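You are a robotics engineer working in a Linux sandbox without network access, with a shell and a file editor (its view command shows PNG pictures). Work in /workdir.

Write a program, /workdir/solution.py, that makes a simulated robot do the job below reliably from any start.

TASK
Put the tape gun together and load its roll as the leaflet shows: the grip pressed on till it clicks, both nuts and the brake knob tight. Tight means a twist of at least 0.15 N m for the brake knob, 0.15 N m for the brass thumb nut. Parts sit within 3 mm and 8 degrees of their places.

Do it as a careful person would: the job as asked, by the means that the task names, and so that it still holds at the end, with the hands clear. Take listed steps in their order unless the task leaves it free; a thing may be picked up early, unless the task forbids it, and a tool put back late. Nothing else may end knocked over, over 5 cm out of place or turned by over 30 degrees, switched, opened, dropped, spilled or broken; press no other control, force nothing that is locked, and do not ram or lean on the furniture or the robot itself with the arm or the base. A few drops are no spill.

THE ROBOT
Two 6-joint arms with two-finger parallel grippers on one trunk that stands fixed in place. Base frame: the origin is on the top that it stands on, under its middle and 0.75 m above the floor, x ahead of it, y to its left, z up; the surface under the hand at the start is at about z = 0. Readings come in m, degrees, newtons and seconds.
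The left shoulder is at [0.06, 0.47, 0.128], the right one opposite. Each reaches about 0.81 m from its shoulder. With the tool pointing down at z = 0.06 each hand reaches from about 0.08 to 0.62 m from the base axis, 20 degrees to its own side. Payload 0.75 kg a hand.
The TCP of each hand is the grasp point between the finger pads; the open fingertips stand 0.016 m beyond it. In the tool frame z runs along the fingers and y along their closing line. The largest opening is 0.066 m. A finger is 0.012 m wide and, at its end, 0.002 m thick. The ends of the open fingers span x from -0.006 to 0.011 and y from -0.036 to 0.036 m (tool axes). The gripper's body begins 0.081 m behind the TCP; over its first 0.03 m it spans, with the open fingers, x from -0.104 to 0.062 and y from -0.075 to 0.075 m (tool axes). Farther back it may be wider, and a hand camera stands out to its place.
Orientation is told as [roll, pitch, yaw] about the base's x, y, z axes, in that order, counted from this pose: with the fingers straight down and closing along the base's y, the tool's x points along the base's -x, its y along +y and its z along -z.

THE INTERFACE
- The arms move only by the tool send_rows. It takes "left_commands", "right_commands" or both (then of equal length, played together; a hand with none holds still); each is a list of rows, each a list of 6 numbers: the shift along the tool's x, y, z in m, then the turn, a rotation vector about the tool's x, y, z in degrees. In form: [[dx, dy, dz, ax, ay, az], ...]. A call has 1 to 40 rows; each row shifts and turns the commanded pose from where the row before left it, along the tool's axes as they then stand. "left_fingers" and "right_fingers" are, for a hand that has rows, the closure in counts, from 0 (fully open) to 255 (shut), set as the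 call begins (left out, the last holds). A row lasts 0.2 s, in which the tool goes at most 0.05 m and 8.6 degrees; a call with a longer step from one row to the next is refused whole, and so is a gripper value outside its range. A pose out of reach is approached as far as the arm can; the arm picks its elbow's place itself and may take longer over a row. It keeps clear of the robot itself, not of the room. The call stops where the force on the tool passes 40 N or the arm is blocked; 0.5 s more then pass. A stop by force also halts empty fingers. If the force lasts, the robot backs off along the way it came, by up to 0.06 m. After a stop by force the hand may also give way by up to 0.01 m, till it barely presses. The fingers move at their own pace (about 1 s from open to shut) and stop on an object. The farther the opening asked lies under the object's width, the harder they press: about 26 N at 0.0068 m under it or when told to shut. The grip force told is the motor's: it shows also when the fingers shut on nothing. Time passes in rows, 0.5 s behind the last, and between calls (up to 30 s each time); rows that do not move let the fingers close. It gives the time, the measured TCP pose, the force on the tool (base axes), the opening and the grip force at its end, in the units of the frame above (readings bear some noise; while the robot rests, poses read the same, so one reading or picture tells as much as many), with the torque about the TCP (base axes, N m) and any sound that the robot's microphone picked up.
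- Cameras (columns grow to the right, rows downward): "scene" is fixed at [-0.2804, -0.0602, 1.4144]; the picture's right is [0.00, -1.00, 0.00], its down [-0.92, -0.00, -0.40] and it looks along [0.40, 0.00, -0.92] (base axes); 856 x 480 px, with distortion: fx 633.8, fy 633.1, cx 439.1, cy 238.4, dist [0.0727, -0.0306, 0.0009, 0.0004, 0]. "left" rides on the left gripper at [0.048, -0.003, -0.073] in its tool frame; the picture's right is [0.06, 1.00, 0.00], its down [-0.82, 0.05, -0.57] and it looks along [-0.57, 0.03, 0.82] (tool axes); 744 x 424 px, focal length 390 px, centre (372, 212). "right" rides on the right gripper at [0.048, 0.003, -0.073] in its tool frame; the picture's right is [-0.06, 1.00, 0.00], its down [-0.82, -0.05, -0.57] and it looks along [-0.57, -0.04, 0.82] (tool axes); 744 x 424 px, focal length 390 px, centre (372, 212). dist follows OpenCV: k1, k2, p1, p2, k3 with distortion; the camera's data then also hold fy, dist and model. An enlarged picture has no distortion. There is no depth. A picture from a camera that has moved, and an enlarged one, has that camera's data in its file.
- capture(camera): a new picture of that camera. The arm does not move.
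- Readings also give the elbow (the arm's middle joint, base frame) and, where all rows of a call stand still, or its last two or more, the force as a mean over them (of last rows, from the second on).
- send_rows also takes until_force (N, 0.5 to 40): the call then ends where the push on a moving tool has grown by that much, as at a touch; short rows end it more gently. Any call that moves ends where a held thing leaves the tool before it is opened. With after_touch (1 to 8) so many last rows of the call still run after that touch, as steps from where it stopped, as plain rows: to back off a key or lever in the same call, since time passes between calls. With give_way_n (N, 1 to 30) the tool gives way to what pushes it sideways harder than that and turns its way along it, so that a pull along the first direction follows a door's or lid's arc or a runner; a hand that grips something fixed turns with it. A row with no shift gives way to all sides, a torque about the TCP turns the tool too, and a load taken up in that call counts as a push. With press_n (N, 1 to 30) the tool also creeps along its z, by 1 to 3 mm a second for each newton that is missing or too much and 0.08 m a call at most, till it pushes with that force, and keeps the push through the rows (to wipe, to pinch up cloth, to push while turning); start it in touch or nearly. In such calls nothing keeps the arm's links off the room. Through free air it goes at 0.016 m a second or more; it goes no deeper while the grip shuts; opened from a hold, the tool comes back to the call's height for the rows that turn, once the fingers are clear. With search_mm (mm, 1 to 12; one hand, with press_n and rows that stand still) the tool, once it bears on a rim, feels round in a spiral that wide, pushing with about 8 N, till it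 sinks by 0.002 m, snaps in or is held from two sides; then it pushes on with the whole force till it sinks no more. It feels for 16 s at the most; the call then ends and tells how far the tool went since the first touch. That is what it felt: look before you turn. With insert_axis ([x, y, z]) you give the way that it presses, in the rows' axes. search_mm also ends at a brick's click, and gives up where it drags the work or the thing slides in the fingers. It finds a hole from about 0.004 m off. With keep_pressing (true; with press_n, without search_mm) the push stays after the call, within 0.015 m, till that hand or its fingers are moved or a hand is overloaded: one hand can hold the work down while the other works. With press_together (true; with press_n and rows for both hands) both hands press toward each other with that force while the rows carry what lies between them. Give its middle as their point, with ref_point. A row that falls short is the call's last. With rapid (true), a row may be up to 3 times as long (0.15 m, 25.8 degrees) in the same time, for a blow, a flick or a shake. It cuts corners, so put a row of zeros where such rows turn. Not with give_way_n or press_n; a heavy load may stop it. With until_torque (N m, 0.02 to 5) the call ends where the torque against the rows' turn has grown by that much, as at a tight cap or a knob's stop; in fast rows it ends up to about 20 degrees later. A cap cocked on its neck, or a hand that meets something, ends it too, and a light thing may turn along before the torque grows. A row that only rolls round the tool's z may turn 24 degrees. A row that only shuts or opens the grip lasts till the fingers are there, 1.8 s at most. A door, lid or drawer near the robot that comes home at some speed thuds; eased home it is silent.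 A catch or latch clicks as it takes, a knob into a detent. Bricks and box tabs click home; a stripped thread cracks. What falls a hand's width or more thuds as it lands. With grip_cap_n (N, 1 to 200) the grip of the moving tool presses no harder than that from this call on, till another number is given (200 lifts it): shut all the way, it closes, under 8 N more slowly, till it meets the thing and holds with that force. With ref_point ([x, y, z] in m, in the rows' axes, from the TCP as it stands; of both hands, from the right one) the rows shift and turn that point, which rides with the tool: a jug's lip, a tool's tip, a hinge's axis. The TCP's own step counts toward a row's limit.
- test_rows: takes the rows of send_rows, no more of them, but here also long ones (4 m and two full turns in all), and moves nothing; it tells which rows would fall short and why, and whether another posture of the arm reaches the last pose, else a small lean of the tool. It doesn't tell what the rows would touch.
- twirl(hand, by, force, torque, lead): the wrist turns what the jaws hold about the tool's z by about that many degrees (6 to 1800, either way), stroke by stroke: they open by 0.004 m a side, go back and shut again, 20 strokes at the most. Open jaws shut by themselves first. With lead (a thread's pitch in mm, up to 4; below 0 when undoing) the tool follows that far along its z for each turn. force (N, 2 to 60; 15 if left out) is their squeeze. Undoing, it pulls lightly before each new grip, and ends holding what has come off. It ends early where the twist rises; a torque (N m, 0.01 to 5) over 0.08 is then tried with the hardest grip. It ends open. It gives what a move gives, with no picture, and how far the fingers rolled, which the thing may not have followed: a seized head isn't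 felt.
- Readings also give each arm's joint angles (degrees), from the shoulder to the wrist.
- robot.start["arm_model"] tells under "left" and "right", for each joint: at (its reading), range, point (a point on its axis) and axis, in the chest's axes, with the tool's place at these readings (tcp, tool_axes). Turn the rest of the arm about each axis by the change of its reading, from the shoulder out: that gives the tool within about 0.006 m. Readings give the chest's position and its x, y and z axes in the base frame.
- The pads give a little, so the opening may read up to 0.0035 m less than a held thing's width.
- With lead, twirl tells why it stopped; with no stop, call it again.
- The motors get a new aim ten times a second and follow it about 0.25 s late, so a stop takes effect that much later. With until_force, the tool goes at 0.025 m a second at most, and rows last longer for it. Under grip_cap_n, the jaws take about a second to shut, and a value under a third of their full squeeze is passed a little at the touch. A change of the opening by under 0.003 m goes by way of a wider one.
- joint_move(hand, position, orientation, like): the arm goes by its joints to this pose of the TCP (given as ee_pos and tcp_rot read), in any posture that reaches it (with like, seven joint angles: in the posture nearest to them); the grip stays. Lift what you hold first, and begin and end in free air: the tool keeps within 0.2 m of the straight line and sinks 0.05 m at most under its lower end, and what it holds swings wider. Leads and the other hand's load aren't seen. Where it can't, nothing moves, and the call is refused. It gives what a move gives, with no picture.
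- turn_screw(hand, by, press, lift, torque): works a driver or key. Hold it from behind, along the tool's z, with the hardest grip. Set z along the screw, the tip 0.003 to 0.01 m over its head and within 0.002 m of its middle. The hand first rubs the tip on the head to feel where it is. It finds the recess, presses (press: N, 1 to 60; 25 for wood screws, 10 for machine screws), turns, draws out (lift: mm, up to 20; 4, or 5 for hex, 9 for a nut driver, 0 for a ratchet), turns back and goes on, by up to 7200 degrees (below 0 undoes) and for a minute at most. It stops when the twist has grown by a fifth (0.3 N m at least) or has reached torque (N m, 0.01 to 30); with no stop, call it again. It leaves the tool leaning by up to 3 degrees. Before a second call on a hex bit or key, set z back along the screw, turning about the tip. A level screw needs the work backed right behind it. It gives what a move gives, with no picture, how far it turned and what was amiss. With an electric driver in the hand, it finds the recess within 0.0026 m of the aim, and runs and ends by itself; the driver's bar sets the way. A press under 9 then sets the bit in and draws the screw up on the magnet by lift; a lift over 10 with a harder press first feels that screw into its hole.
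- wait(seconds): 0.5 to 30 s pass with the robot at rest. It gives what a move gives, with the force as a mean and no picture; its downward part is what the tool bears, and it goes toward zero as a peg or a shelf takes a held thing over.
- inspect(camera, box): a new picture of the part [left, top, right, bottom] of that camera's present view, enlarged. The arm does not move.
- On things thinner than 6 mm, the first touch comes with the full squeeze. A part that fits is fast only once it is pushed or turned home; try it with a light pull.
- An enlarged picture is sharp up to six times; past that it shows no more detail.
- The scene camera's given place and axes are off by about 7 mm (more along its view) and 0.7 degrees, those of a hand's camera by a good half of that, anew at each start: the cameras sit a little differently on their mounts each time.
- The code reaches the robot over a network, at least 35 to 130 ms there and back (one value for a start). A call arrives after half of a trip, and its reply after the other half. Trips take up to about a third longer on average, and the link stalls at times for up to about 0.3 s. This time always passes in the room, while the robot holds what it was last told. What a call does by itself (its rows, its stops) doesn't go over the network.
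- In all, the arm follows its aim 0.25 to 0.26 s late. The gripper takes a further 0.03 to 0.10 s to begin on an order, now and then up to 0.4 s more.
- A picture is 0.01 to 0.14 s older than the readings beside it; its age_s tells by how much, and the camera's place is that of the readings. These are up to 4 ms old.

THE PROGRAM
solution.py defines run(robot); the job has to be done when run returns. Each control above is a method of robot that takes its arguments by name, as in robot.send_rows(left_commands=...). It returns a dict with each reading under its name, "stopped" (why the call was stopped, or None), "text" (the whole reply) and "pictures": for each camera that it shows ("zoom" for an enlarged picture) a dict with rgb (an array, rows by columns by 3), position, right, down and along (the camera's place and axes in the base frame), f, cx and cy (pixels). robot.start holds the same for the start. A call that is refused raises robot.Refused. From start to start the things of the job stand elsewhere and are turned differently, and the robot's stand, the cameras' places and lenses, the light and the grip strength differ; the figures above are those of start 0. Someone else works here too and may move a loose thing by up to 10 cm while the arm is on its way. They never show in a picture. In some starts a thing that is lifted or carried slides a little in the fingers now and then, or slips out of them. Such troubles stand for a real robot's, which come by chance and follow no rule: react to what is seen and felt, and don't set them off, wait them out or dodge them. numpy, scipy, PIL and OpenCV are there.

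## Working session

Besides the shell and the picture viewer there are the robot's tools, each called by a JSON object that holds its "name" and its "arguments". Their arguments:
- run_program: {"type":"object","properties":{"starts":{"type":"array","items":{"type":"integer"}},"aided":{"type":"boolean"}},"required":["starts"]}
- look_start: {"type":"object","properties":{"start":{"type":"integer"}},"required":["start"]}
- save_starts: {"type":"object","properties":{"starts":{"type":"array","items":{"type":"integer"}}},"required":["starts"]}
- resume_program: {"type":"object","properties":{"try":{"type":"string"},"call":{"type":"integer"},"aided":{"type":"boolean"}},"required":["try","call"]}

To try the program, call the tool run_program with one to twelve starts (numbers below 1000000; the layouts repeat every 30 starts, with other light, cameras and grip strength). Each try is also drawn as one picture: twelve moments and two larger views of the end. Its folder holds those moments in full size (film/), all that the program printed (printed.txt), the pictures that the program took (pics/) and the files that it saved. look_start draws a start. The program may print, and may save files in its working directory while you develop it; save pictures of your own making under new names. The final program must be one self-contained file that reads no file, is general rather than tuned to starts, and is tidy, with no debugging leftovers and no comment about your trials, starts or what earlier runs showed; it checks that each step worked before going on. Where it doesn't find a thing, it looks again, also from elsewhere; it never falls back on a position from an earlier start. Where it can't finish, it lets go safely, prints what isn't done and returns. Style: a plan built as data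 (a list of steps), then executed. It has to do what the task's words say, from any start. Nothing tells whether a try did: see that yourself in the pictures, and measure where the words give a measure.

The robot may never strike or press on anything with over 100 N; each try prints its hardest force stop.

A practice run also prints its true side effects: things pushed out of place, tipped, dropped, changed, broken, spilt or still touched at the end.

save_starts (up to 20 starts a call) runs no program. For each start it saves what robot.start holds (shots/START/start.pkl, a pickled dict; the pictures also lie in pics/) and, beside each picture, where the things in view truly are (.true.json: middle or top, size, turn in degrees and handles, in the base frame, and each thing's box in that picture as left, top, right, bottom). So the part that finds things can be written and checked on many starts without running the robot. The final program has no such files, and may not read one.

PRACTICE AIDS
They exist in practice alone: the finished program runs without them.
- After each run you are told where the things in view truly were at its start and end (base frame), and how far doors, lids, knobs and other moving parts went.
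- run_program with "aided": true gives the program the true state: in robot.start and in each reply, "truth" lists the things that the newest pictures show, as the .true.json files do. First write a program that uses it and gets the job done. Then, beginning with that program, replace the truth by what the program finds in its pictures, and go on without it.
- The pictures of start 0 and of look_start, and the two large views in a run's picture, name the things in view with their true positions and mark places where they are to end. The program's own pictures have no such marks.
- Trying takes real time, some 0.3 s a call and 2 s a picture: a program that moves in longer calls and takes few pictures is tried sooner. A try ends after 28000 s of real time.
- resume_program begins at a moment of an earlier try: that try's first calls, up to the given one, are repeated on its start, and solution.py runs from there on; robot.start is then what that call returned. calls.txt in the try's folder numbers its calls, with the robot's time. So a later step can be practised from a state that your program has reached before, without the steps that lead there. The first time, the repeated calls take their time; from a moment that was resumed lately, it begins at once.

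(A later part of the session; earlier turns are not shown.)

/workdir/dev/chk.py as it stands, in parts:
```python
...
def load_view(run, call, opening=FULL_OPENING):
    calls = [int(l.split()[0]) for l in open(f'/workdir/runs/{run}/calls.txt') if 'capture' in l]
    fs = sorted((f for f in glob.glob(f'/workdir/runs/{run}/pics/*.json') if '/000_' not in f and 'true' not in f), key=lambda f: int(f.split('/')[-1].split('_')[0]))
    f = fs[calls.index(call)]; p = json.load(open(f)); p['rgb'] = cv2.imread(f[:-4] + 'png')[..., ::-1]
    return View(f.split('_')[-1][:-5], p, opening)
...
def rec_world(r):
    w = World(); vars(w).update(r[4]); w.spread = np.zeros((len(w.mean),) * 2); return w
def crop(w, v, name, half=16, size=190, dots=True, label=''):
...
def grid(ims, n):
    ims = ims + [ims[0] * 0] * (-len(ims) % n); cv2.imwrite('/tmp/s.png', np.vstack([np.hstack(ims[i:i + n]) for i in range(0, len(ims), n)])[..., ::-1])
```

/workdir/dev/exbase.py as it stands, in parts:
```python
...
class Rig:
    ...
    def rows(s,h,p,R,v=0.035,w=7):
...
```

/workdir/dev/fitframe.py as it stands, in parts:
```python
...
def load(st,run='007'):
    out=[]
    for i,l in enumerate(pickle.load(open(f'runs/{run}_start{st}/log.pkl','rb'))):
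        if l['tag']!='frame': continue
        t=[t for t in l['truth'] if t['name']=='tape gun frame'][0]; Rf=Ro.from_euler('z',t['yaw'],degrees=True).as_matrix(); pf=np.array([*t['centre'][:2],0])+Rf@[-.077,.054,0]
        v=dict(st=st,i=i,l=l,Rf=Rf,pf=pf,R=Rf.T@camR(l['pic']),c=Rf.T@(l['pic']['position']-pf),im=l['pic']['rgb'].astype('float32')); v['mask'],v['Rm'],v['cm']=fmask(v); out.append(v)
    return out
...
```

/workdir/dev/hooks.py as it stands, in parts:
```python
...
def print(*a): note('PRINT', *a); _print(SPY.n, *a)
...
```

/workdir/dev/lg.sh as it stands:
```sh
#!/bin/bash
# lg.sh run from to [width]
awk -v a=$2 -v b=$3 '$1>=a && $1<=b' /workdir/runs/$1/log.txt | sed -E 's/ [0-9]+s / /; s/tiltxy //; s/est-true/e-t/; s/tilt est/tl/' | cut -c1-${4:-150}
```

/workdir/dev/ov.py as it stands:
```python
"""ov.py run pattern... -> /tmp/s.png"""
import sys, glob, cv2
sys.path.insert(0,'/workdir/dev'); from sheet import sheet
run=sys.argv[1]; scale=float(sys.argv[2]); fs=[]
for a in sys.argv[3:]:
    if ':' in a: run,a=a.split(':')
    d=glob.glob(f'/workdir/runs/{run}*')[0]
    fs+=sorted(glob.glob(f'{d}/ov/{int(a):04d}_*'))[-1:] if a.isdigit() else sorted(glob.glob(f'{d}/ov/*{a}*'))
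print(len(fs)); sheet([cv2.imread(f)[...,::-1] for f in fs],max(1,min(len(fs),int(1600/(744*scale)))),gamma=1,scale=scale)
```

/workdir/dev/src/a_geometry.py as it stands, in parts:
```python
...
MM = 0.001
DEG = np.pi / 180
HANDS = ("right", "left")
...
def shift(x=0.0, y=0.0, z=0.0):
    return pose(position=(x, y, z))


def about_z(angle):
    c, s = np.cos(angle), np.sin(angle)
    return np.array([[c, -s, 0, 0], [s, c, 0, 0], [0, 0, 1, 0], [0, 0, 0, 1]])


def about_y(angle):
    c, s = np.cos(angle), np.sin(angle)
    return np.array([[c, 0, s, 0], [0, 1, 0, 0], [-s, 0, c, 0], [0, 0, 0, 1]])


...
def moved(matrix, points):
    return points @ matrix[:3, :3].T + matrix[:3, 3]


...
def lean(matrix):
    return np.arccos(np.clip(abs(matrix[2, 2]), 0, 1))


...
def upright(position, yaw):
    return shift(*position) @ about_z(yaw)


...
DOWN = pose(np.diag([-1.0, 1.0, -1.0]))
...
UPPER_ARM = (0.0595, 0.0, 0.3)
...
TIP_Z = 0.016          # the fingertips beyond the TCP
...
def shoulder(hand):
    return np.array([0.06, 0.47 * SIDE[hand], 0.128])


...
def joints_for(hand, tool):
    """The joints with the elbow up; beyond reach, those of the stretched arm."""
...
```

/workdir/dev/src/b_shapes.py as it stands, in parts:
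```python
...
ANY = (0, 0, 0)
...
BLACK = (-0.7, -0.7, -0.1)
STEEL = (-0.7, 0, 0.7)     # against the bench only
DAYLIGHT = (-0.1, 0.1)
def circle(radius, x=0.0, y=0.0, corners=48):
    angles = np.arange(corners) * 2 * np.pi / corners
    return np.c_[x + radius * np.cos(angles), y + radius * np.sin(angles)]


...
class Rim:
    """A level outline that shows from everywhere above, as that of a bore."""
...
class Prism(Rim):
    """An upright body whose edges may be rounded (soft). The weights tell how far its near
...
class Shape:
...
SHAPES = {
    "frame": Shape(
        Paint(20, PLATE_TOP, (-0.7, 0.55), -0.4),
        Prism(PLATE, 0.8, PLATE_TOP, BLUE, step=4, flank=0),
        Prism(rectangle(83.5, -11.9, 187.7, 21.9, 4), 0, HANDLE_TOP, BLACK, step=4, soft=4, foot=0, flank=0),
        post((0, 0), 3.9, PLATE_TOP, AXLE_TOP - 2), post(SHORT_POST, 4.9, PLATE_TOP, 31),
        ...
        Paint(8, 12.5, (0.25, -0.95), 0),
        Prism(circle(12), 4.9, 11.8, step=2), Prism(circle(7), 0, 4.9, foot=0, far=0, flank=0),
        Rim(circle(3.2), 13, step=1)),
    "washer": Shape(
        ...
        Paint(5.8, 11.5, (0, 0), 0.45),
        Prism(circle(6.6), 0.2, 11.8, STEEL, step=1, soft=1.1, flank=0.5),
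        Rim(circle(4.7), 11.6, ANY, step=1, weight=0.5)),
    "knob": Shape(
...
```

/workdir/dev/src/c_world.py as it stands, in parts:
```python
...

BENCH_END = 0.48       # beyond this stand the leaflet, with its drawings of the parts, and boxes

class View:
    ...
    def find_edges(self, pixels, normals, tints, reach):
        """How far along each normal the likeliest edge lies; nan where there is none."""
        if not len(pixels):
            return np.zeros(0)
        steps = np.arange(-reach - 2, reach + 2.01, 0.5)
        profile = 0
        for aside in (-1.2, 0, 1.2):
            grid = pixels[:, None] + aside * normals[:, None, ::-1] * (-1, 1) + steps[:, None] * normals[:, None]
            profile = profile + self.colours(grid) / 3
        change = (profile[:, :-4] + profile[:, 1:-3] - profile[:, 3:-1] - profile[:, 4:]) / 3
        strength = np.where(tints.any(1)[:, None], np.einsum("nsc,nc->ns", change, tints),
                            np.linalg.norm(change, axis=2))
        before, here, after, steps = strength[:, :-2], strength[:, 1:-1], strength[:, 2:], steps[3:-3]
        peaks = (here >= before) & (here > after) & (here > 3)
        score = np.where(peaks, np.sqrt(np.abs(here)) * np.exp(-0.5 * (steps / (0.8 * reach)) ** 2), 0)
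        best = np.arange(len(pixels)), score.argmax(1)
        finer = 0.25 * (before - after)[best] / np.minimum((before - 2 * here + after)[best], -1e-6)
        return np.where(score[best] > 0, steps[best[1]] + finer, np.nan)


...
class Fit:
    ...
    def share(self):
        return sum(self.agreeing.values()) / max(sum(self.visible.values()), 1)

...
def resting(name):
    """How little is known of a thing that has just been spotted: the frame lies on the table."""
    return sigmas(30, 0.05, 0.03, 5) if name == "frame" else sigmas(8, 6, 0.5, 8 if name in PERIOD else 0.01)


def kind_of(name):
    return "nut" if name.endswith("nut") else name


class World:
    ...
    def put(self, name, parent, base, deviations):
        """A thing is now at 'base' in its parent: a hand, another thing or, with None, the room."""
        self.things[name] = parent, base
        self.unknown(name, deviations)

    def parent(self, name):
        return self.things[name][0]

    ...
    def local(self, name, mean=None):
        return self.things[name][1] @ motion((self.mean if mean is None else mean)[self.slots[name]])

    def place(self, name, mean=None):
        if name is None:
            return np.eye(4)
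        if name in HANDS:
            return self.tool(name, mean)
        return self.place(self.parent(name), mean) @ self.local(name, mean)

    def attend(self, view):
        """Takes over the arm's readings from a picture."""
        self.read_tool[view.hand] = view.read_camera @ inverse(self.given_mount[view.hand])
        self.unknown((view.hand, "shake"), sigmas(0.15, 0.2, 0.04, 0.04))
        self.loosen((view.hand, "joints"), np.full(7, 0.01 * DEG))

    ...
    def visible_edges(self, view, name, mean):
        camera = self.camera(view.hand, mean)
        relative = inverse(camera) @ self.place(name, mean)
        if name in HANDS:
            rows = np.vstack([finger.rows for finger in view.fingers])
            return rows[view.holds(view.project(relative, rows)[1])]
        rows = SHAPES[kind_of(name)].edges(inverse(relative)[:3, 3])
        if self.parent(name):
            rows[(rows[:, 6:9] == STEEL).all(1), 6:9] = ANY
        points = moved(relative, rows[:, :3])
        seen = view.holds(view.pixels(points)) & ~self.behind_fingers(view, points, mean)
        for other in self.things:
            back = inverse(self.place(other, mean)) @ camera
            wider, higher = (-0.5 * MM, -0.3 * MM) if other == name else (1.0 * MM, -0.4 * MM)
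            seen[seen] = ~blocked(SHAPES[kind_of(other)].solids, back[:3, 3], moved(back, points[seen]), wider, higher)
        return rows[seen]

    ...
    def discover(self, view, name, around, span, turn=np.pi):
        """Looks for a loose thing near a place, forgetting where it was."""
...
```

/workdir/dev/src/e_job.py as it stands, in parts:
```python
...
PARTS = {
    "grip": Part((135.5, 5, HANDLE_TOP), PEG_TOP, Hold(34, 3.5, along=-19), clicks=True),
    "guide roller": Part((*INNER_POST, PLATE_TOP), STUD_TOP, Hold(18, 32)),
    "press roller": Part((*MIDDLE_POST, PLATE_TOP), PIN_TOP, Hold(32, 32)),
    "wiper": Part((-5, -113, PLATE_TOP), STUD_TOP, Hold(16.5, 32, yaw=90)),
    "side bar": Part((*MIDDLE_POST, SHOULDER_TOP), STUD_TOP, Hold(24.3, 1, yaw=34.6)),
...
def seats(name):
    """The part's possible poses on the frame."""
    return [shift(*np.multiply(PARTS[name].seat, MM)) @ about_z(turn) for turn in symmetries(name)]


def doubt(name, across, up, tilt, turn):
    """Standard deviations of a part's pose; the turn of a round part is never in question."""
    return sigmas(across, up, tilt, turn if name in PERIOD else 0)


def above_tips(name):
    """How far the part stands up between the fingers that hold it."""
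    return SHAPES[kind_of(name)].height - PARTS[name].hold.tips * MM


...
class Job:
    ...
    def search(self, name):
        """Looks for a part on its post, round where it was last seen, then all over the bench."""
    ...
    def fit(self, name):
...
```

View /tmp/s.png

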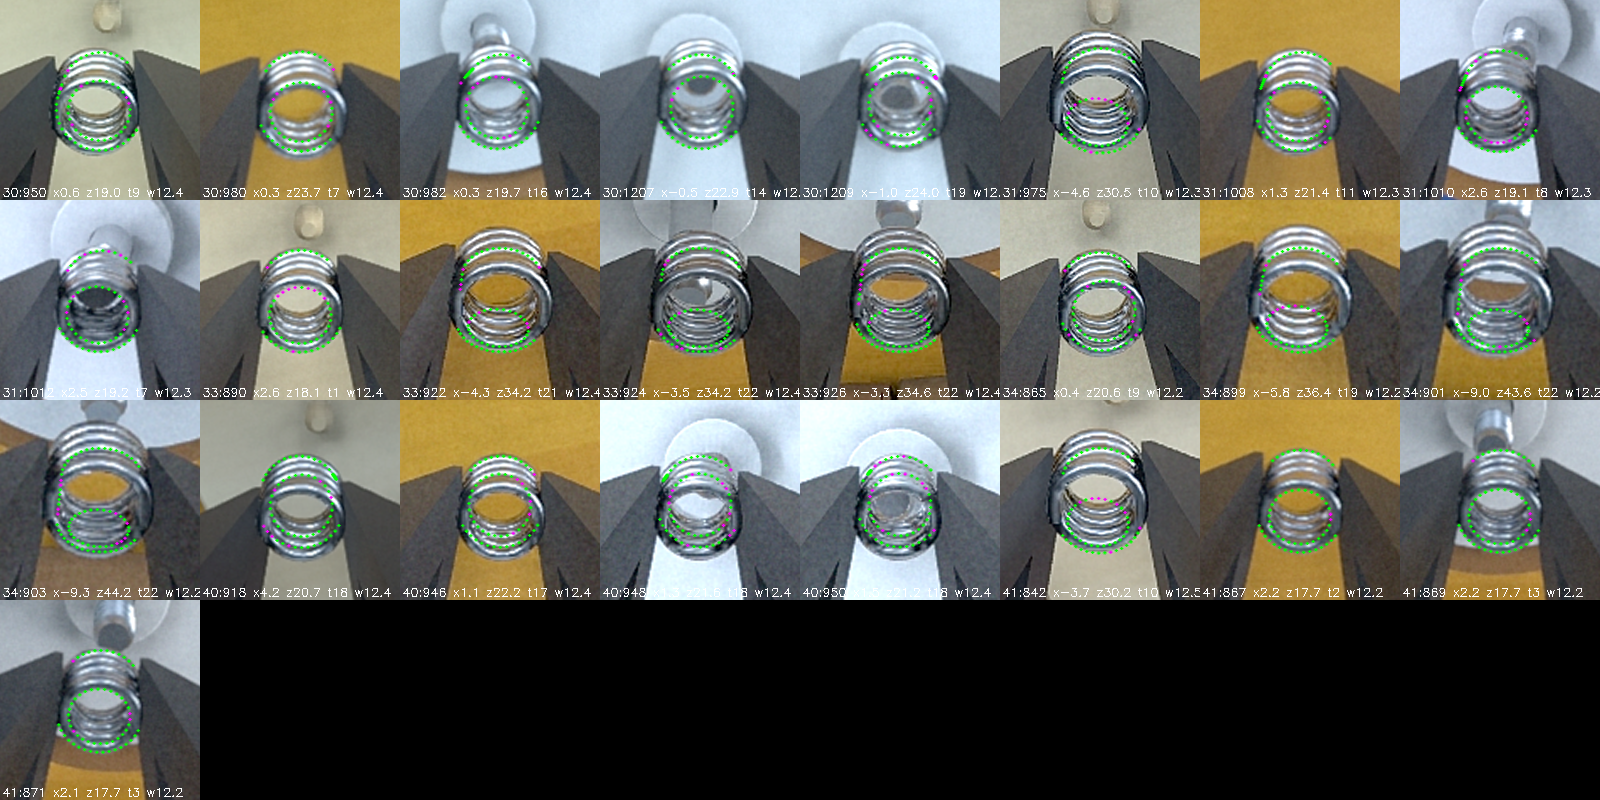

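```bash
cd /workdir && dev/lg.sh 020_start30 484 526 165 | grep -v -E "frame in None|first nut in" | cut -c1-160| tail -32; head -3 runs/019_start24/log.txt | cut -c1-150; grep STEP runs/017_start24/log.txt | tr '\n' ';' | cut -c1-700; python3 dev/ov.py 020_start30 0.7 498 500 502 020_start39:533 535 554
```

```text
499 travel left [184.8 153.5 174.9] yaw -55 floor 99 miss [-2.9 3.1 10.7]
500 track left fits 2 frame 0.98/118, grip 1.00/47, press roller 0.94/27, wiper 0.92/106, side bar 0.72/71, first nut 0.90/56
500 track left fits 1 ~second nut 0.23/14
500 second nut in frame [-5. -128. 63.] [0. 0.] yaw -0.0 e-t [-29.5 93. -0.1] tl 0.1 true 0 yaw -108.0
500 track left fits 1 ~second nut 0.24/15
500 second nut in frame [-5. -128. 67.] [0. 0.] yaw -0.0 e-t [-29.5 93. 3.9] tl 0.1 true 0 yaw -108.0
500 track left fits 1 ~second nut 0.19/12
500 second nut in frame [-5. -128. 71.] [0. 0.] yaw -0.0 e-t [-29.5 93. 7.9] tl 0.1 true 0 yaw -108.0
501 travel left [191. 94.4 205.4] yaw 25 floor 100 miss [0.4 -2.8 4.9]
502 track left fits 2 frame 0.94/98, press roller 0.95/27, wiper 1.00/84, side bar 0.90/70
502 track left fits 1 ~second nut 0.50/25
502 second nut in frame [-5. -128. 63.] [0. 0.] yaw -0.0 e-t [-29.4 92.8 -0.1] tl 0.1 true 0 yaw -108.0
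502 track left fits 1 ~second nut 0.40/25
502 second nut in frame [-5. -128. 67.] [0. 0.] yaw -0.0 e-t [-29.4 92.8 3.9] tl 0.1 true 0 yaw -108.0
502 track left fits 1 ~second nut 0.35/22
502 second nut in frame [-5. -128. 71.] [0. 0.] yaw -0.0 e-t [-29.4 92.8 7.9] tl 0.1 true 0 yaw -108.0
503 travel left [220. 360. 240.] yaw -0 floor 99 miss [-1.6 3.1 3.6]
504 travel right [128.1 -19.8 181.] yaw -0 floor 51 miss [-1. 2.2 4.5]
505 discover right second nut True 0.90/56 [193.8 -124. 2.3] e-t [3.8 2. 2.3] tl 0.0 true 0 yaw -91.0
506 travel right [193.8 -124. 70.1] yaw -15 floor 51 miss [2.7 3. 9.1]
507 discover right second nut True 0.89/55 [193.8 -124.8 1.6] e-t [3.8 1.2 1.6] tl 0.1 true 0 yaw -91.0
508 approach miss [-1.5 0.4 -5.7] turn [-0.9 0.6 0.] push -3.4 aside [1.2 3.4] w 66.0 F [0.7 1.9 1.3]
509 track right fits 1 second nut 0.94/58, right 0.99/79
509 second nut in None [194. -124.9 1.5] [-0.1 0.1] yaw -15.0 e-t [4. 1.1 1.5] tl 0.2 true 0 yaw -91.0
510 fingers 36.0 -> 36.0 0.1
511 approach miss [-0.6 -0.7 -4.8] turn [-0.6 0.5 0.] push 1.2 aside [0.5 2.8] w 36.0 F [0.1 -1.2 0.7]
514 sink miss [0.3 -0.2 -4.1] turn [-0.2 -0.1 0.2] push 1.5 aside [1.6 0.3] w 36.0 F [0.5 0.5 1.3]
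515 track right fits 1 second nut 0.94/58
515 second nut in None [194.1 -124.8 1.5] [-0.1 0.2] yaw -15.0 e-t [4.1 1.2 1.5] tl 0.2 true 0 yaw -91.0
523 ! send_rows stopped in row 3 (right hand): the force on the tool passed its limit at 55 N (the readings are from after the stop); the commanded pose is now 
523 PRINT start the second nut: the right arm was stopped: stopped in row 3 (right hand): the force on the tool passed its limit at 55 N (the readings are from 
526 fingers 48.6 -> 48.7 0.0
438 641s STEP 10
439 645s travel right [348.3 -87.6 83.9] yaw -99 floor 107 miss [1.9 0.6 0.8]
440 645s track right fits 2 ~frame 0.00/0, grip 1.00/56
0 0s STEP 0 measure the right arms errors;15 39s STEP 1 look over the right side;17 43s STEP 2 measure the left arms errors;30 78s STEP 3 look over the left side;32 81s STEP 4 press the grip on;109 191s STEP 5 put the guide roller on;163 262s STEP 6 put the press roller on;242 375s STEP 7 put the wiper on;320 481s STEP 8 put the side bar on;387 572s STEP 9 start the first nut;437 640s STEP 10 tighten the first nut;516 795s STEP 11 start the second nut;580 881s STEP 12 tighten the second nut;681 1091s STEP 13 put the brake washer on;734 1163s STEP 14 put the hub on;776 1216s STEP 15 load the roll;823 1279s STEP 16 put the retaining disc on;862 1332s STEP 17 put the brake spring on;986 1518s S
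6
```

View /tmp/s.png

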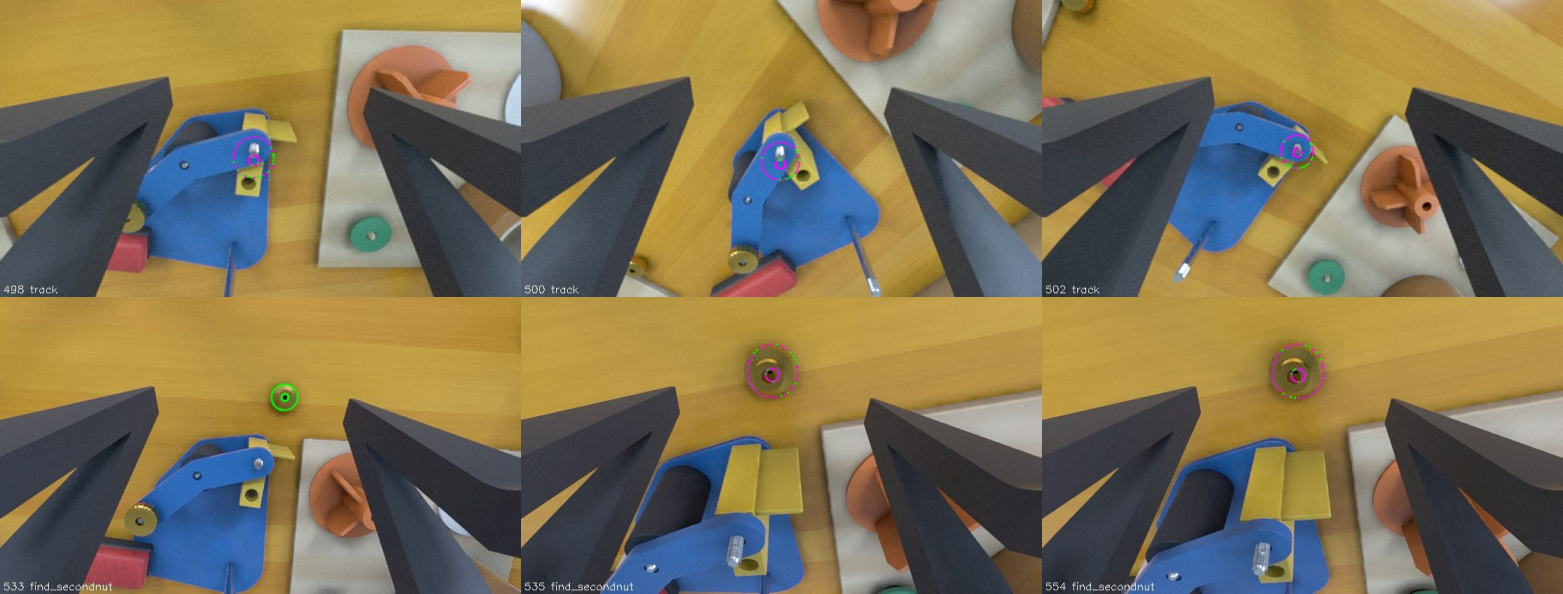

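```bash
cd /workdir && python3 - <<'E'
exec(open('/workdir/dev/chk.py').read())
for p in ((.194,-.125,.02),(.17,-.125,.02),(.22,-.125,.02),(.2,-.18,.028)):
  for yaw in (-15,-60,30):
    T=upright(p,yaw*DEG)@DOWN; q=joints_for('right',T); 
    E=(shift(*shoulder('right')) @ about_z(q[0]) @ about_y(q[1]) @ shift(*UPPER_ARM))[:3,3]
    pts=moved(T,np.array([(x,y,-.081) for x in (-.104,.062) for y in (-.075,.075)]))
    print(p,yaw,(q/DEG).round(),E.round(3),pts[:,:2].round(2).tolist())
E
dev/lg.sh 020_start30 540 600 165 | grep -E "!|settle|sink|fingers" | cut -c1-150 | head -24
```

```text
(0.194, -0.125, 0.02) -15 [ 69.  15. 113.   0.  52.  84.] [ 0.11 -0.35  0.4 ] [[0.28, -0.22], [0.31, -0.08], [0.11, -0.18], [0.15, -0.04]]
(0.194, -0.125, 0.02) -60 [ 69.  15. 113.   0.  52. 129.] [ 0.11 -0.35  0.4 ] [[0.18, -0.25], [0.31, -0.18], [0.1, -0.11], [0.23, -0.03]]
(0.194, -0.125, 0.02) 30 [ 69.  15. 113.   0.  52.  39.] [ 0.11 -0.35  0.4 ] [[0.32, -0.14], [0.25, -0.01], [0.18, -0.22], [0.1, -0.09]]
(0.17, -0.125, 0.02) -15 [ 72.  13. 115.   0.  52.  87.] [ 0.1  -0.35  0.41] [[0.25, -0.22], [0.29, -0.08], [0.09, -0.18], [0.13, -0.04]]
(0.17, -0.125, 0.02) -60 [ 72.  13. 115.   0.  52. 132.] [ 0.1  -0.35  0.41] [[0.16, -0.25], [0.29, -0.18], [0.07, -0.11], [0.2, -0.03]]
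(0.17, -0.125, 0.02) 30 [ 72.  13. 115.   0.  52.  42.] [ 0.1  -0.35  0.41] [[0.3, -0.14], [0.22, -0.01], [0.15, -0.22], [0.08, -0.09]]
(0.22, -0.125, 0.02) -15 [ 65.  16. 111.   0.  53.  80.] [ 0.12 -0.34  0.4 ] [[0.3, -0.22], [0.34, -0.08], [0.14, -0.18], [0.18, -0.04]]
(0.22, -0.125, 0.02) -60 [ 65.  16. 111.   0.  53. 125.] [ 0.12 -0.34  0.4 ] [[0.21, -0.25], [0.34, -0.18], [0.12, -0.11], [0.25, -0.03]]
(0.22, -0.125, 0.02) 30 [ 65.  16. 111.   0.  53.  35.] [ 0.12 -0.34  0.4 ] [[0.35, -0.14], [0.27, -0.01], [0.2, -0.22], [0.13, -0.09]]
(0.2, -0.18, 0.028) -15 [ 64.   6. 124.   0.  50.  79.] [ 0.1  -0.39  0.42] [[0.28, -0.28], [0.32, -0.13], [0.12, -0.24], [0.16, -0.09]]
(0.2, -0.18, 0.028) -60 [ 64.   6. 124.   0.  50. 124.] [ 0.1  -0.39  0.42] [[0.19, -0.31], [0.32, -0.23], [0.1, -0.16], [0.23, -0.09]]
(0.2, -0.18, 0.028) 30 [ 64.   6. 124.   0.  50.  34.] [ 0.1  -0.39  0.42] [[0.33, -0.19], [0.25, -0.06], [0.18, -0.28], [0.11, -0.15]]
540 sink miss [0.6 0.1 -2.9] turn [0.2 0.1 0.1] push -0.4 aside [-0.1 -0.5] w 35.7 F [0.5 1. 7.]
547 ! send_rows stopped in row 4 (right hand): the force on the tool passed its limit at 41 N (the readings are from after the stop); the commanded po
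550 fingers 49.2 -> 49.3 0.1
552 fingers 66.0 -> 66.0 0.1
560 fingers 36.0 -> 36.0 0.0
563 sink miss [0.1 0.3 -4.6] turn [0.3 -0.3 -0.1] push -0.8 aside [0.1 2.4] w 36.0 F [-0.9 -1.4 1.6]
570 ! send_rows stopped in row 4 (right hand): the force on the tool passed its limit at 42 N (the readings are from after the stop); the commanded po
573 fingers 50.4 -> 50.2 0.1
575 fingers 66.0 -> 66.0 0.0
583 fingers 36.0 -> 36.0 0.1
586 sink miss [-0.4 0.4 -4.] turn [-0.2 -0.1 -0.] push -0.0 aside [-2.1 -0.5] w 36.0 F [0. 0.4 1.2]
591 settle miss [0.1 -0.1 0.5] turn [0.1 -0.1 0.1] push -5.6 aside [0.6 2.7] w 36.0 F [-1.6 -0.3 -0.4]
592 fingers 0.0 -> 22.3 20.2
600 sink miss [0.5 -0.2 -0.2] turn [0.1 -0.2 0.1] push 1.3 aside [-0.1 0.1] w 22.3 F [-1. -0.3 13.]
```

```bash
cd /workdir && cat > dev/slides.py <<'E'
import sys,glob,re,numpy as np
for run in sorted(sum([glob.glob(f'/workdir/runs/{p}*') for p in sys.argv[1:]],[])):
    last=None; k=0; out=[]; picks=0
    for l in open(run+'/log.txt'):
        if re.search(r' lift 25 ',l) and closed: last=None; k=0; picks+=1; t0=int(l.split()[1][:-1])
        if ' fingers ' in l: closed=' fingers 0.0' in l
        m=re.match(r'(\d+) (\d+)s +(.*) in (left|right) \[(.*?)\]',l)
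        if m and m[3]!='spring':
            p=np.array(m[5].split(),float); k+=1
            if last is not None and np.linalg.norm(p-last)>2.2: out.append(f'{m[3]}@{m[1]} look{k} {np.round(p-last,1)}')
            last=p
        if 'left the tool' in l and 'PRINT' not in l: out.append(f'OUT@{l.split()[0]} look{k} +{int(l.split()[1][:-1])-t0}s')
        if 'has slipped' in l: out.append('slipped@'+l.split()[0])
    print(run[14:],picks,*out,sep=' | ')
E
python3 dev/slides.py 017 020 | cut -c1-260; python3 dev/ov.py 020_start40 0.7 35 020_start32:199 214 020_start31:949 020_start34:836 020_start41:814
```

```text
017_start1 | 17 | grip@58 look2 [-0.4 -0.1  4. ]
017_start15 | 16
017_start24 | 19 | grip@49 look2 [-0.5 -0.4  2.2] | grip@89 look6 [ 0.8 -0.6  2.4] | grip@92 look7 [-0.7  0.5 -2.3]
017_start5 | 17 | washer@619 look2 [-5.6 -0.2  1.1]
020_start30 | 20 | OUT@487 look1 +3s | roll@857 look2 [-0.5 -1.8  9.9]
020_start31 | 17 | side bar@273 look2 [-3.1 -0.1  0.5]
020_start32 | 16 | slipped@199
020_start33 | 22 | slipped@658 | OUT@659 look0 +1s | slipped@754 | OUT@755 look0 +1s
020_start34 | 17
020_start35 | 3
020_start36 | 16
020_start37 | 5
020_start38 | 5
020_start39 | 9 | OUT@515 look1 +4s
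020_start40 | 18
020_start41 | 17
5
```

View /tmp/s.png

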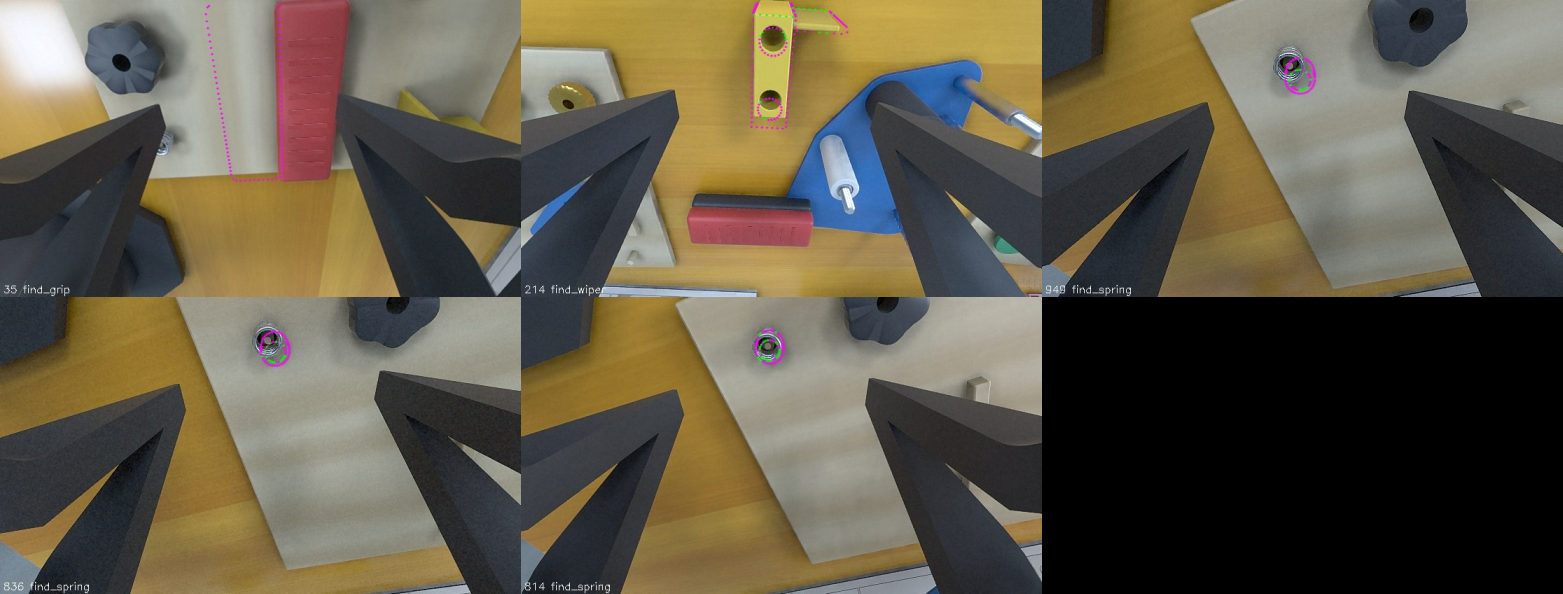

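```bash
cd /workdir && dev/lg.sh 020_start32 190 216 150 | grep -v -E "frame in None|lift|approach" | cut -c1-150| head -24; dev/lg.sh 020_start33 654 659 150; dev/lg.sh 020_start33 750 755 150; dev/lg.sh 020_start30 483 488 150
```

```text
194 sink miss [-0.6 0.1 -4.] turn [0.1 0.1 -0.1] push -1.1 aside [-0.8 0.5] w 28.1 F [0.7 0.1 1.5]
195 track right fits 1 wiper 0.89/137
195 wiper in None [365.4 -346.7 11.5] [-0.2 -0.3] yaw -91.3 e-t [3.6 1.3 3.5] tl 0.4 true 0 yaw -91.0
196 settle miss [-0.1 0.1 -0.9] turn [0.1 0. -0.1] push -1.8 aside [-0.8 0.6] w 28.1 F [1.5 0.4 0.5]
197 fingers 0.0 -> 15.8 21.8
199 PRINT put the wiper on: the wiper has slipped in the fingers
202 travel right [220. -360. 240.] yaw -0 floor 84 miss [2. 1.1 9.]
203 travel left [220.6 10.9 182.9] yaw -0 floor 100 miss [-2.5 -0.6 6.1]
204 track left fits 15 frame 0.95/169, grip 1.00/63, guide roller 0.99/76, press roller 0.96/76
204 press roller in frame [40.6 -109.8 3.2] [-0. -0.1] yaw 75.0 e-t [9. 2. -0.8] tl 0.2 true 0 yaw -19.0
205 travel left [220. 360. 240.] yaw -0 floor 100 miss [-2.1 2.3 3.2]
206 travel right [173.1 -50. 73.7] yaw -3 floor 114 miss [-0.4 0.5 2.9]
207 sink miss [-1.7 -0.5 -15.2] turn [-0.3 0.4 0.2] push 0.3 aside [-1.9 0.] w 15.8 F [2.2 0.5 10.]
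209 fingers 25.8 -> 26.1 0.0
211 fingers 66.0 -> 66.0 0.1
212 travel right [220. -360. 240.] yaw -0 floor 95 miss [-1.2 -3. 6.5]
213 travel left [174.7 -49.6 123.4] yaw -3 floor 100 miss [0.2 -2.1 8.]
214 discover left wiper False 0.09/14 
214 PRINT put the wiper on: the wiper is not where it was
216 fingers 78.0 -> 66.0 0.2
655 settle miss [-0.1 0.4 0.2] turn [-0.1 -0.2 -0.1] push -5.5 aside [0.9 -2.4] w 33.8 F [0.6 -0.7 1.]
656 fingers 0.0 -> 20.8 26.1
657 lift 25 z 104.6 push -12.2
658 PRINT put the hub on: the hub has slipped in the fingers
659 ! send_rows stopped in row 1 (left hand): the held thing left the tool; the commanded pose is now the measured one []
751 settle miss [0.5 0.3 0.3] turn [0.1 -0.3 0.2] push -15.3 aside [3.9 -4.9] w 28.8 F [0.9 0. -0.8]
752 fingers 0.0 -> 16.1 25.7
753 lift 25 z 84.1 push -22.5
754 PRINT load the roll: the roll has slipped in the fingers
755 ! send_rows stopped in row 2 (left hand): the held thing left the tool; the commanded pose is now the measured one []
483 settle miss [-0.1 -0.1 1.2] turn [0.1 -0.2 -0.2] push -9.2 aside [2.5 3.6] w 36.0 F [0.5 -0.3 -1.]
484 fingers 0.0 -> 22.3 20.2
485 lift 25 z 59.0 push -15.9
486 track right fits 12 second nut 0.88/45
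486 second nut in right [-0.4 -0.1 18.] [-1.5 0.9] yaw 0.1 e-t [3.3 0.6 1.3] tl 3.0 true 1 yaw -91.0
487 ! send_rows stopped in row 9 (right hand): the held thing left the tool; the commanded pose is now the measured one []
487 PRINT start the second nut: the right arm was stopped: stopped in row 9 (right hand): the held thing left the tool; the commanded pose is now the 
```

```bash
cd /workdir && cat >> dev/chk.py <<'E'
import functools
recs = functools.lru_cache(None)(recs)
@functools.lru_cache(None)
def states(run): return sorted(((lambda s: (s[3], s[0]))(pickle.load(open(f, 'rb'))) for f in glob.glob(f'/workdir/runs/{run}/state_*.pkl')), key=lambda s: s[0])
def world_at(run, call):
    """the world as it was just before this picture, with approximate spread"""
    r = [r for r in recs(run) if r[0] < call][-1]; w = rec_world(copy.deepcopy(r)); s = [s for n, s in states(run) if n <= call][-1]
    n = len(s['mean']); w.spread = np.eye(len(w.mean)) * 1e-7; w.spread[:n, :n] = s['spread']; return w
def pick_cases(kind, runs):
    out = []
    for run in runs:
        L = open(f'/workdir/runs/{run}/log.txt').read().split('\n')
        for a, b in zip(L, L[1:]):
            m = re.match(r'(\d+) \d+s +discover (\w+) (.*?) (True|False)', b); t = re.search(r'travel \w+ \[(.*?)\]', a)
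            if m and t and kind_of(m[3]) == kind:
                g = np.array(t[1].split(), float) * MM
                if g[2] < 0.15: out.append((run, int(m[1]), m[3], shift(g[0], g[1], g[2] - above_tips(m[3]) - 0.04 - PARTS[m[3]].hold.tips * MM - TIP_Z), m[4]))
    return out
RUNS = [f'020_start{s}' for s in range(30, 42)]
E
cat > /tmp/a.py <<'E'
exec(open('/workdir/dev/chk.py').read())
C=[c for c in pick_cases('nut',RUNS) if not (c[0][-2:]=='39' and c[1]>530)]
D=[(c,world_at(c[0],c[1]),load_view(c[0],c[1])) for c in C]
print(len(D))
P=SHAPES['nut'].paint
for label,kw,top,bot in (('old',dict(),11.8,4.9),('cr1 ft.5',dict(crease=1,foot=.5),11.8,4.9),('cr.7 ft.7',dict(crease=.7,foot=.7),11.8,4.9),('cr1 ft0',dict(crease=1,foot=0),11.8,4.9),('cr1 ft.5 top12.3',dict(crease=1,foot=.5),12.3,4.9),('cr1 ft.5 top11.3',dict(crease=1,foot=.5),11.3,4.9)):
    SHAPES['nut']=Shape(P,Prism(circle(12),bot,top,step=2,**kw), Prism(circle(7), 0, 4.9, foot=0, far=0, flank=0),Rim(circle(3.2), 13, step=1))
    res=[]
    for (run,call,name,around,old),w,v in D:
        w=copy.deepcopy(w); w.attend(v); w.things.pop(name,None)
        if w.discover(v,name,around,.02,15*DEG):
            f=w.fit(v,[name],3); z=w.place(name)[2,3]/MM; res.append((f.share(),z-8*(z>4.5)))
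    res=np.array(res); print(label,len(res),'share',res[:,0].mean().round(2),np.sort(res[:,0])[:4],'z',res[:,1].mean().round(2),res[:,1].std().round(2))
E
time python3 /tmp/a.py
```

```text
42
old 35 share 0.93 [0.81 0.84 0.84 0.87] z 0.72 0.82
cr1 ft.5 41 share 0.96 [0.9  0.92 0.93 0.93] z 1.19 0.51
cr.7 ft.7 41 share 0.95 [0.86 0.9  0.9  0.9 ] z 1.14 0.53
cr1 ft0 41 share 0.99 [0.94 0.95 0.95 0.97] z 1.33 0.53
cr1 ft.5 top12.3 41 share 0.96 [0.87 0.92 0.92 0.92] z 0.66 0.51
cr1 ft.5 top11.3 41 share 0.95 [0.89 0.9  0.91 0.91] z 1.64 0.5
real	0m30.131s
user	0m54.480s
sys	0m1.719s
```

```bash
cd /workdir && cat > /tmp/a.py <<'E'
exec(open('/workdir/dev/chk.py').read())
ims=[]
for run,call,name,around,old in pick_cases('spring',RUNS)[:16]:
    w=world_at(run,call); v=load_view(run,call); w.attend(v); w.put('spring',None,around,resting('spring'))
    ims.append(crop(w,v,'spring',dots=False,half=14,size=200,label=f'{run[-2:]}:{call} {old}'))
ims+=[ims[0]*0]*(-len(ims)%8)
for s in (30,31,33,34,40,41):
    run=f'020_start{s}'; R=[r for r in recs(run) if r[4]['things'].get('spring',[0])[0]=='frame' and 'knob' not in [n for n,t in r[4]['things'].items() if t[0] in ('frame',)+HANDS]]
    seen=set()
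    for r in R:
        if r[0] in seen or len(seen)>2: continue
        w=rec_world(r); v=load_view(run,r[0],r[2]); w.put('spring','frame',seats('spring')[0],resting('spring'))
        if len(w.visible_edges(v,'spring',w.mean))<10: continue
        seen.add(r[0]); ims.append(crop(w,v,'spring',half=18,size=200,label=f'{s}:{r[0]}'))
grid(ims,8)
E
python3 /tmp/a.py
```

```text
(no output)
```

View /tmp/s.png

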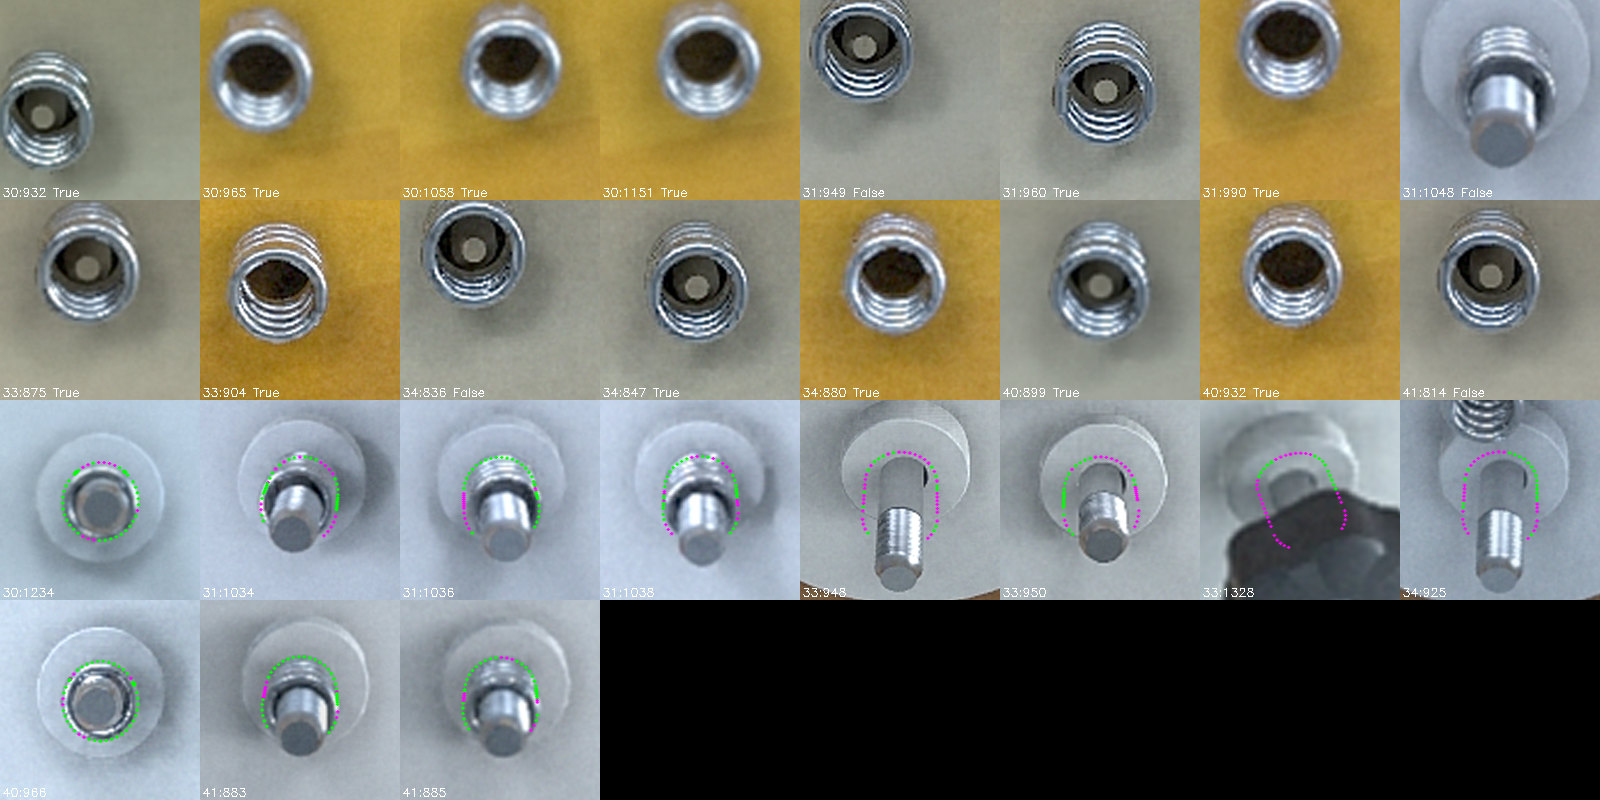

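```bash
cd /workdir && rm -rf dev/src_v3 && cp -r dev/src dev/src_v3 && cat > /tmp/e.py <<'E'
import sys; sys.path.insert(0,'/workdir/dev'); from sub import *
sub('src/b_shapes.py',
 ('STEEL = (-0.7, 0, 0.7)     # against the bench only','STEEL = (-0.7, 0, 0.7)     # coils are full of edges: of these, the outermost one counts'),
 ('Prism(circle(12), 4.9, 11.8, step=2), Prism(circle(7), 0, 4.9, foot=0, far=0, flank=0),\n        Rim(circle(3.2), 13, step=1)),',
  'Prism(circle(12), 4.9, 12.3, step=2, crease=1, foot=0.5),\n        Prism(circle(7), 0, 4.9, foot=0, far=0, flank=0), Rim(circle(3.2), 13, step=1)),'),
 ('''Prism(circle(6.6), 0.2, 11.8, STEEL, step=1, soft=1.1, flank=0.5),
        Rim(circle(4.7), 11.6, ANY, step=1, weight=0.5)),''','Prism(circle(6.7), 0.2, 11.8, STEEL, step=1, soft=1.1, flank=0.5)),'))
sub('src/c_world.py',
 ('''        steps = np.arange(-reach - 2, reach + 2.01, 0.5)
''','''        coils = (tints == STEEL).all()
        reach = max(reach, 5) if coils else reach
        steps = np.arange(-reach - 2, reach + 2.01, 0.5)
'''),
 ('strength = np.where(tints.any(1)[:, None], np.einsum','strength = np.where(tints.any(1)[:, None] & ~coils, np.einsum'),
 ('''        peaks = (here >= before) & (here > after) & (here > 3)
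        score = np.where(peaks, np.sqrt(np.abs(here)) * np.exp(-0.5 * (steps / (0.8 * reach)) ** 2), 0)
''','''        peaks = (here >= before) & (here > after) & (here > (COIL_T if coils else 3))
        score = peaks * (np.exp(steps) if coils else np.sqrt(np.abs(here)) * np.exp(-0.5 * (steps / (0.8 * reach)) ** 2))
'''),
 ('''        if self.parent(name):
            rows[(rows[:, 6:9] == STEEL).all(1), 6:9] = ANY
''',''))
sub('src/c_world.py',('BENCH_END = 0.48','COIL_T = 7\nBENCH_END = 0.48'))
E
python3 /tmp/e.py; cat > /tmp/a.py <<'E'
exec(open('/workdir/dev/chk.py').read())
D=[(c,world_at(c[0],c[1]),load_view(c[0],c[1])) for c in pick_cases('spring',RUNS) if c[1]!=1048]
H=[];Mo=[]
for s in (30,31,33,34,40,41):
    run=f'020_start{s}'
    for r in recs(run):
        par=r[4]['things'].get('spring',[0])[0]
        if r[3][:1]==['spring'] and par in HANDS: H.append((s,r,load_view(run,r[0],r[2]),world_at(run,r[0]+1)))
        if par=='frame' and r[4]['things'].get('knob',[None])[0] is None and not any(m[1][0]==r[0] for m in Mo) and 'frame' in r[3]: Mo.append((s,r,load_view(run,r[0],r[2]),world_at(run,r[0]+1)))
P=SHAPES['spring'].paint; ims=[]
for COIL_T,rad in ((5,6.7),(7,6.7),(10,6.7),(7,6.9)):
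    SHAPES['spring']=Shape(P,Prism(circle(rad), 0.2, 11.8, STEEL, step=1, soft=1.1, flank=0.5))
    res=[]
    for (run,call,name,around,old),w,v in D:
        w=copy.deepcopy(w); w.attend(v); w.things.pop(name,None)
        if w.discover(v,name,around,.02,15*DEG):
            f=w.fit(v,[name],3); z=w.place(name)[2,3]/MM; res.append((f.share(),z-8*(around[2,3]>.004)))
    res=np.array(res); print(COIL_T,rad,len(res),'of',len(D),'share',res[:,0].mean().round(2),np.sort(res[:,0])[:4],'z',res[:,1].mean().round(2),res[:,1].std().round(2))
    res=[]
    for s,r,v,w in H:
        w=copy.deepcopy(w); b=w.things['spring'][1]; w.put('spring',r[1],b,doubt('spring',1,1,1.2,0)); f=w.fit(v,['spring'],8); w.mean=f.mean
        res.append((f.share(),f.visible['spring'],*(w.local('spring')[[0,2],3]/MM),lean(w.local('spring'))/DEG))
        if (COIL_T,rad)==(7,6.7): ims.append(crop(w,v,'spring',size=160,half=13,label=f'{s}:{r[0]} {f.share():.2f}'))
    res=np.array(res); print('  held share',np.sort(res[:,0])[[0,1,2,3,len(res)//2]],'vis',res[:,1].min(),'mean',res[:,2:].mean(0),'sd',res[:,2:].std(0))
    out=[]
    for s,r,v,w in Mo:
        w=copy.deepcopy(w); w.put('spring','frame',seats('spring')[0],doubt('spring',.6,1,1,0)); f=w.fit(v,['spring'],6)
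        if f.visible['spring']>15: out.append(f'{s}:{r[0]} {f.share():.2f}')
    print('  mounted',*out)
grid(ims,10)
E
time python3 /tmp/a.py
```

```text
5 6.7 11 of 17 share 0.77 [0.66 0.67 0.7  0.75] z 2.17 3.98
  held share [0.25 0.46 0.5  0.52 0.7 ] vis 27.0 mean [ 3.45 18.    0.59] sd [0.84 1.02 0.32]
  mounted 31:1034 0.46 31:1036 0.34 31:1038 0.18 31:1040 0.37 31:1045 0.41 31:1060 0.26 33:948 0.32 33:950 0.26 33:1328 0.18 33:1364 0.18 33:1397 0.20 40:966 0.34 41:885 0.46
7 6.7 17 of 17 share 0.8 [0.71 0.72 0.72 0.73] z 1.34 3.48
  held share [0.46 0.57 0.61 0.62 0.76] vis 27.0 mean [ 3.43 18.05  0.58] sd [0.84 1.01 0.32]
  mounted 31:1034 0.71 31:1036 0.61 31:1038 0.36 31:1040 0.65 31:1045 0.47 31:1060 0.41 33:948 0.21 33:950 0.26 33:1328 0.17 33:1364 0.15 33:1397 0.24 40:966 0.64 41:885 0.70
10 6.7 14 of 17 share 0.79 [0.68 0.72 0.73 0.75] z 0.37 3.26
  held share [0.62 0.66 0.67 0.68 0.79] vis 27.0 mean [ 3.43 18.06  0.57] sd [0.84 1.01 0.34]
  mounted 31:1034 0.76 31:1036 0.72 31:1038 0.54 31:1040 0.56 31:1045 0.59 31:1060 0.57 33:948 0.22 33:950 0.24 33:1328 0.33 33:1364 0.12 33:1397 0.19 40:966 0.84 41:885 0.72
7 6.9 17 of 17 share 0.79 [0.73 0.75 0.75 0.76] z -1.85 3.59
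  held share [0.41 0.46 0.52 0.57 0.79] vis 26.0 mean [ 2.95 18.97  0.8 ] sd [0.84 1.02 0.41]
  mounted 31:1034 0.63 31:1036 0.49 31:1038 0.28 31:1040 0.54 31:1045 0.42 31:1060 0.42 33:948 0.26 33:950 0.28 33:1328 0.24 33:1364 0.28 33:1397 0.22 40:966 0.72 41:885 0.56
real	0m21.875s
user	0m40.063s
sys	0m0.738s
```

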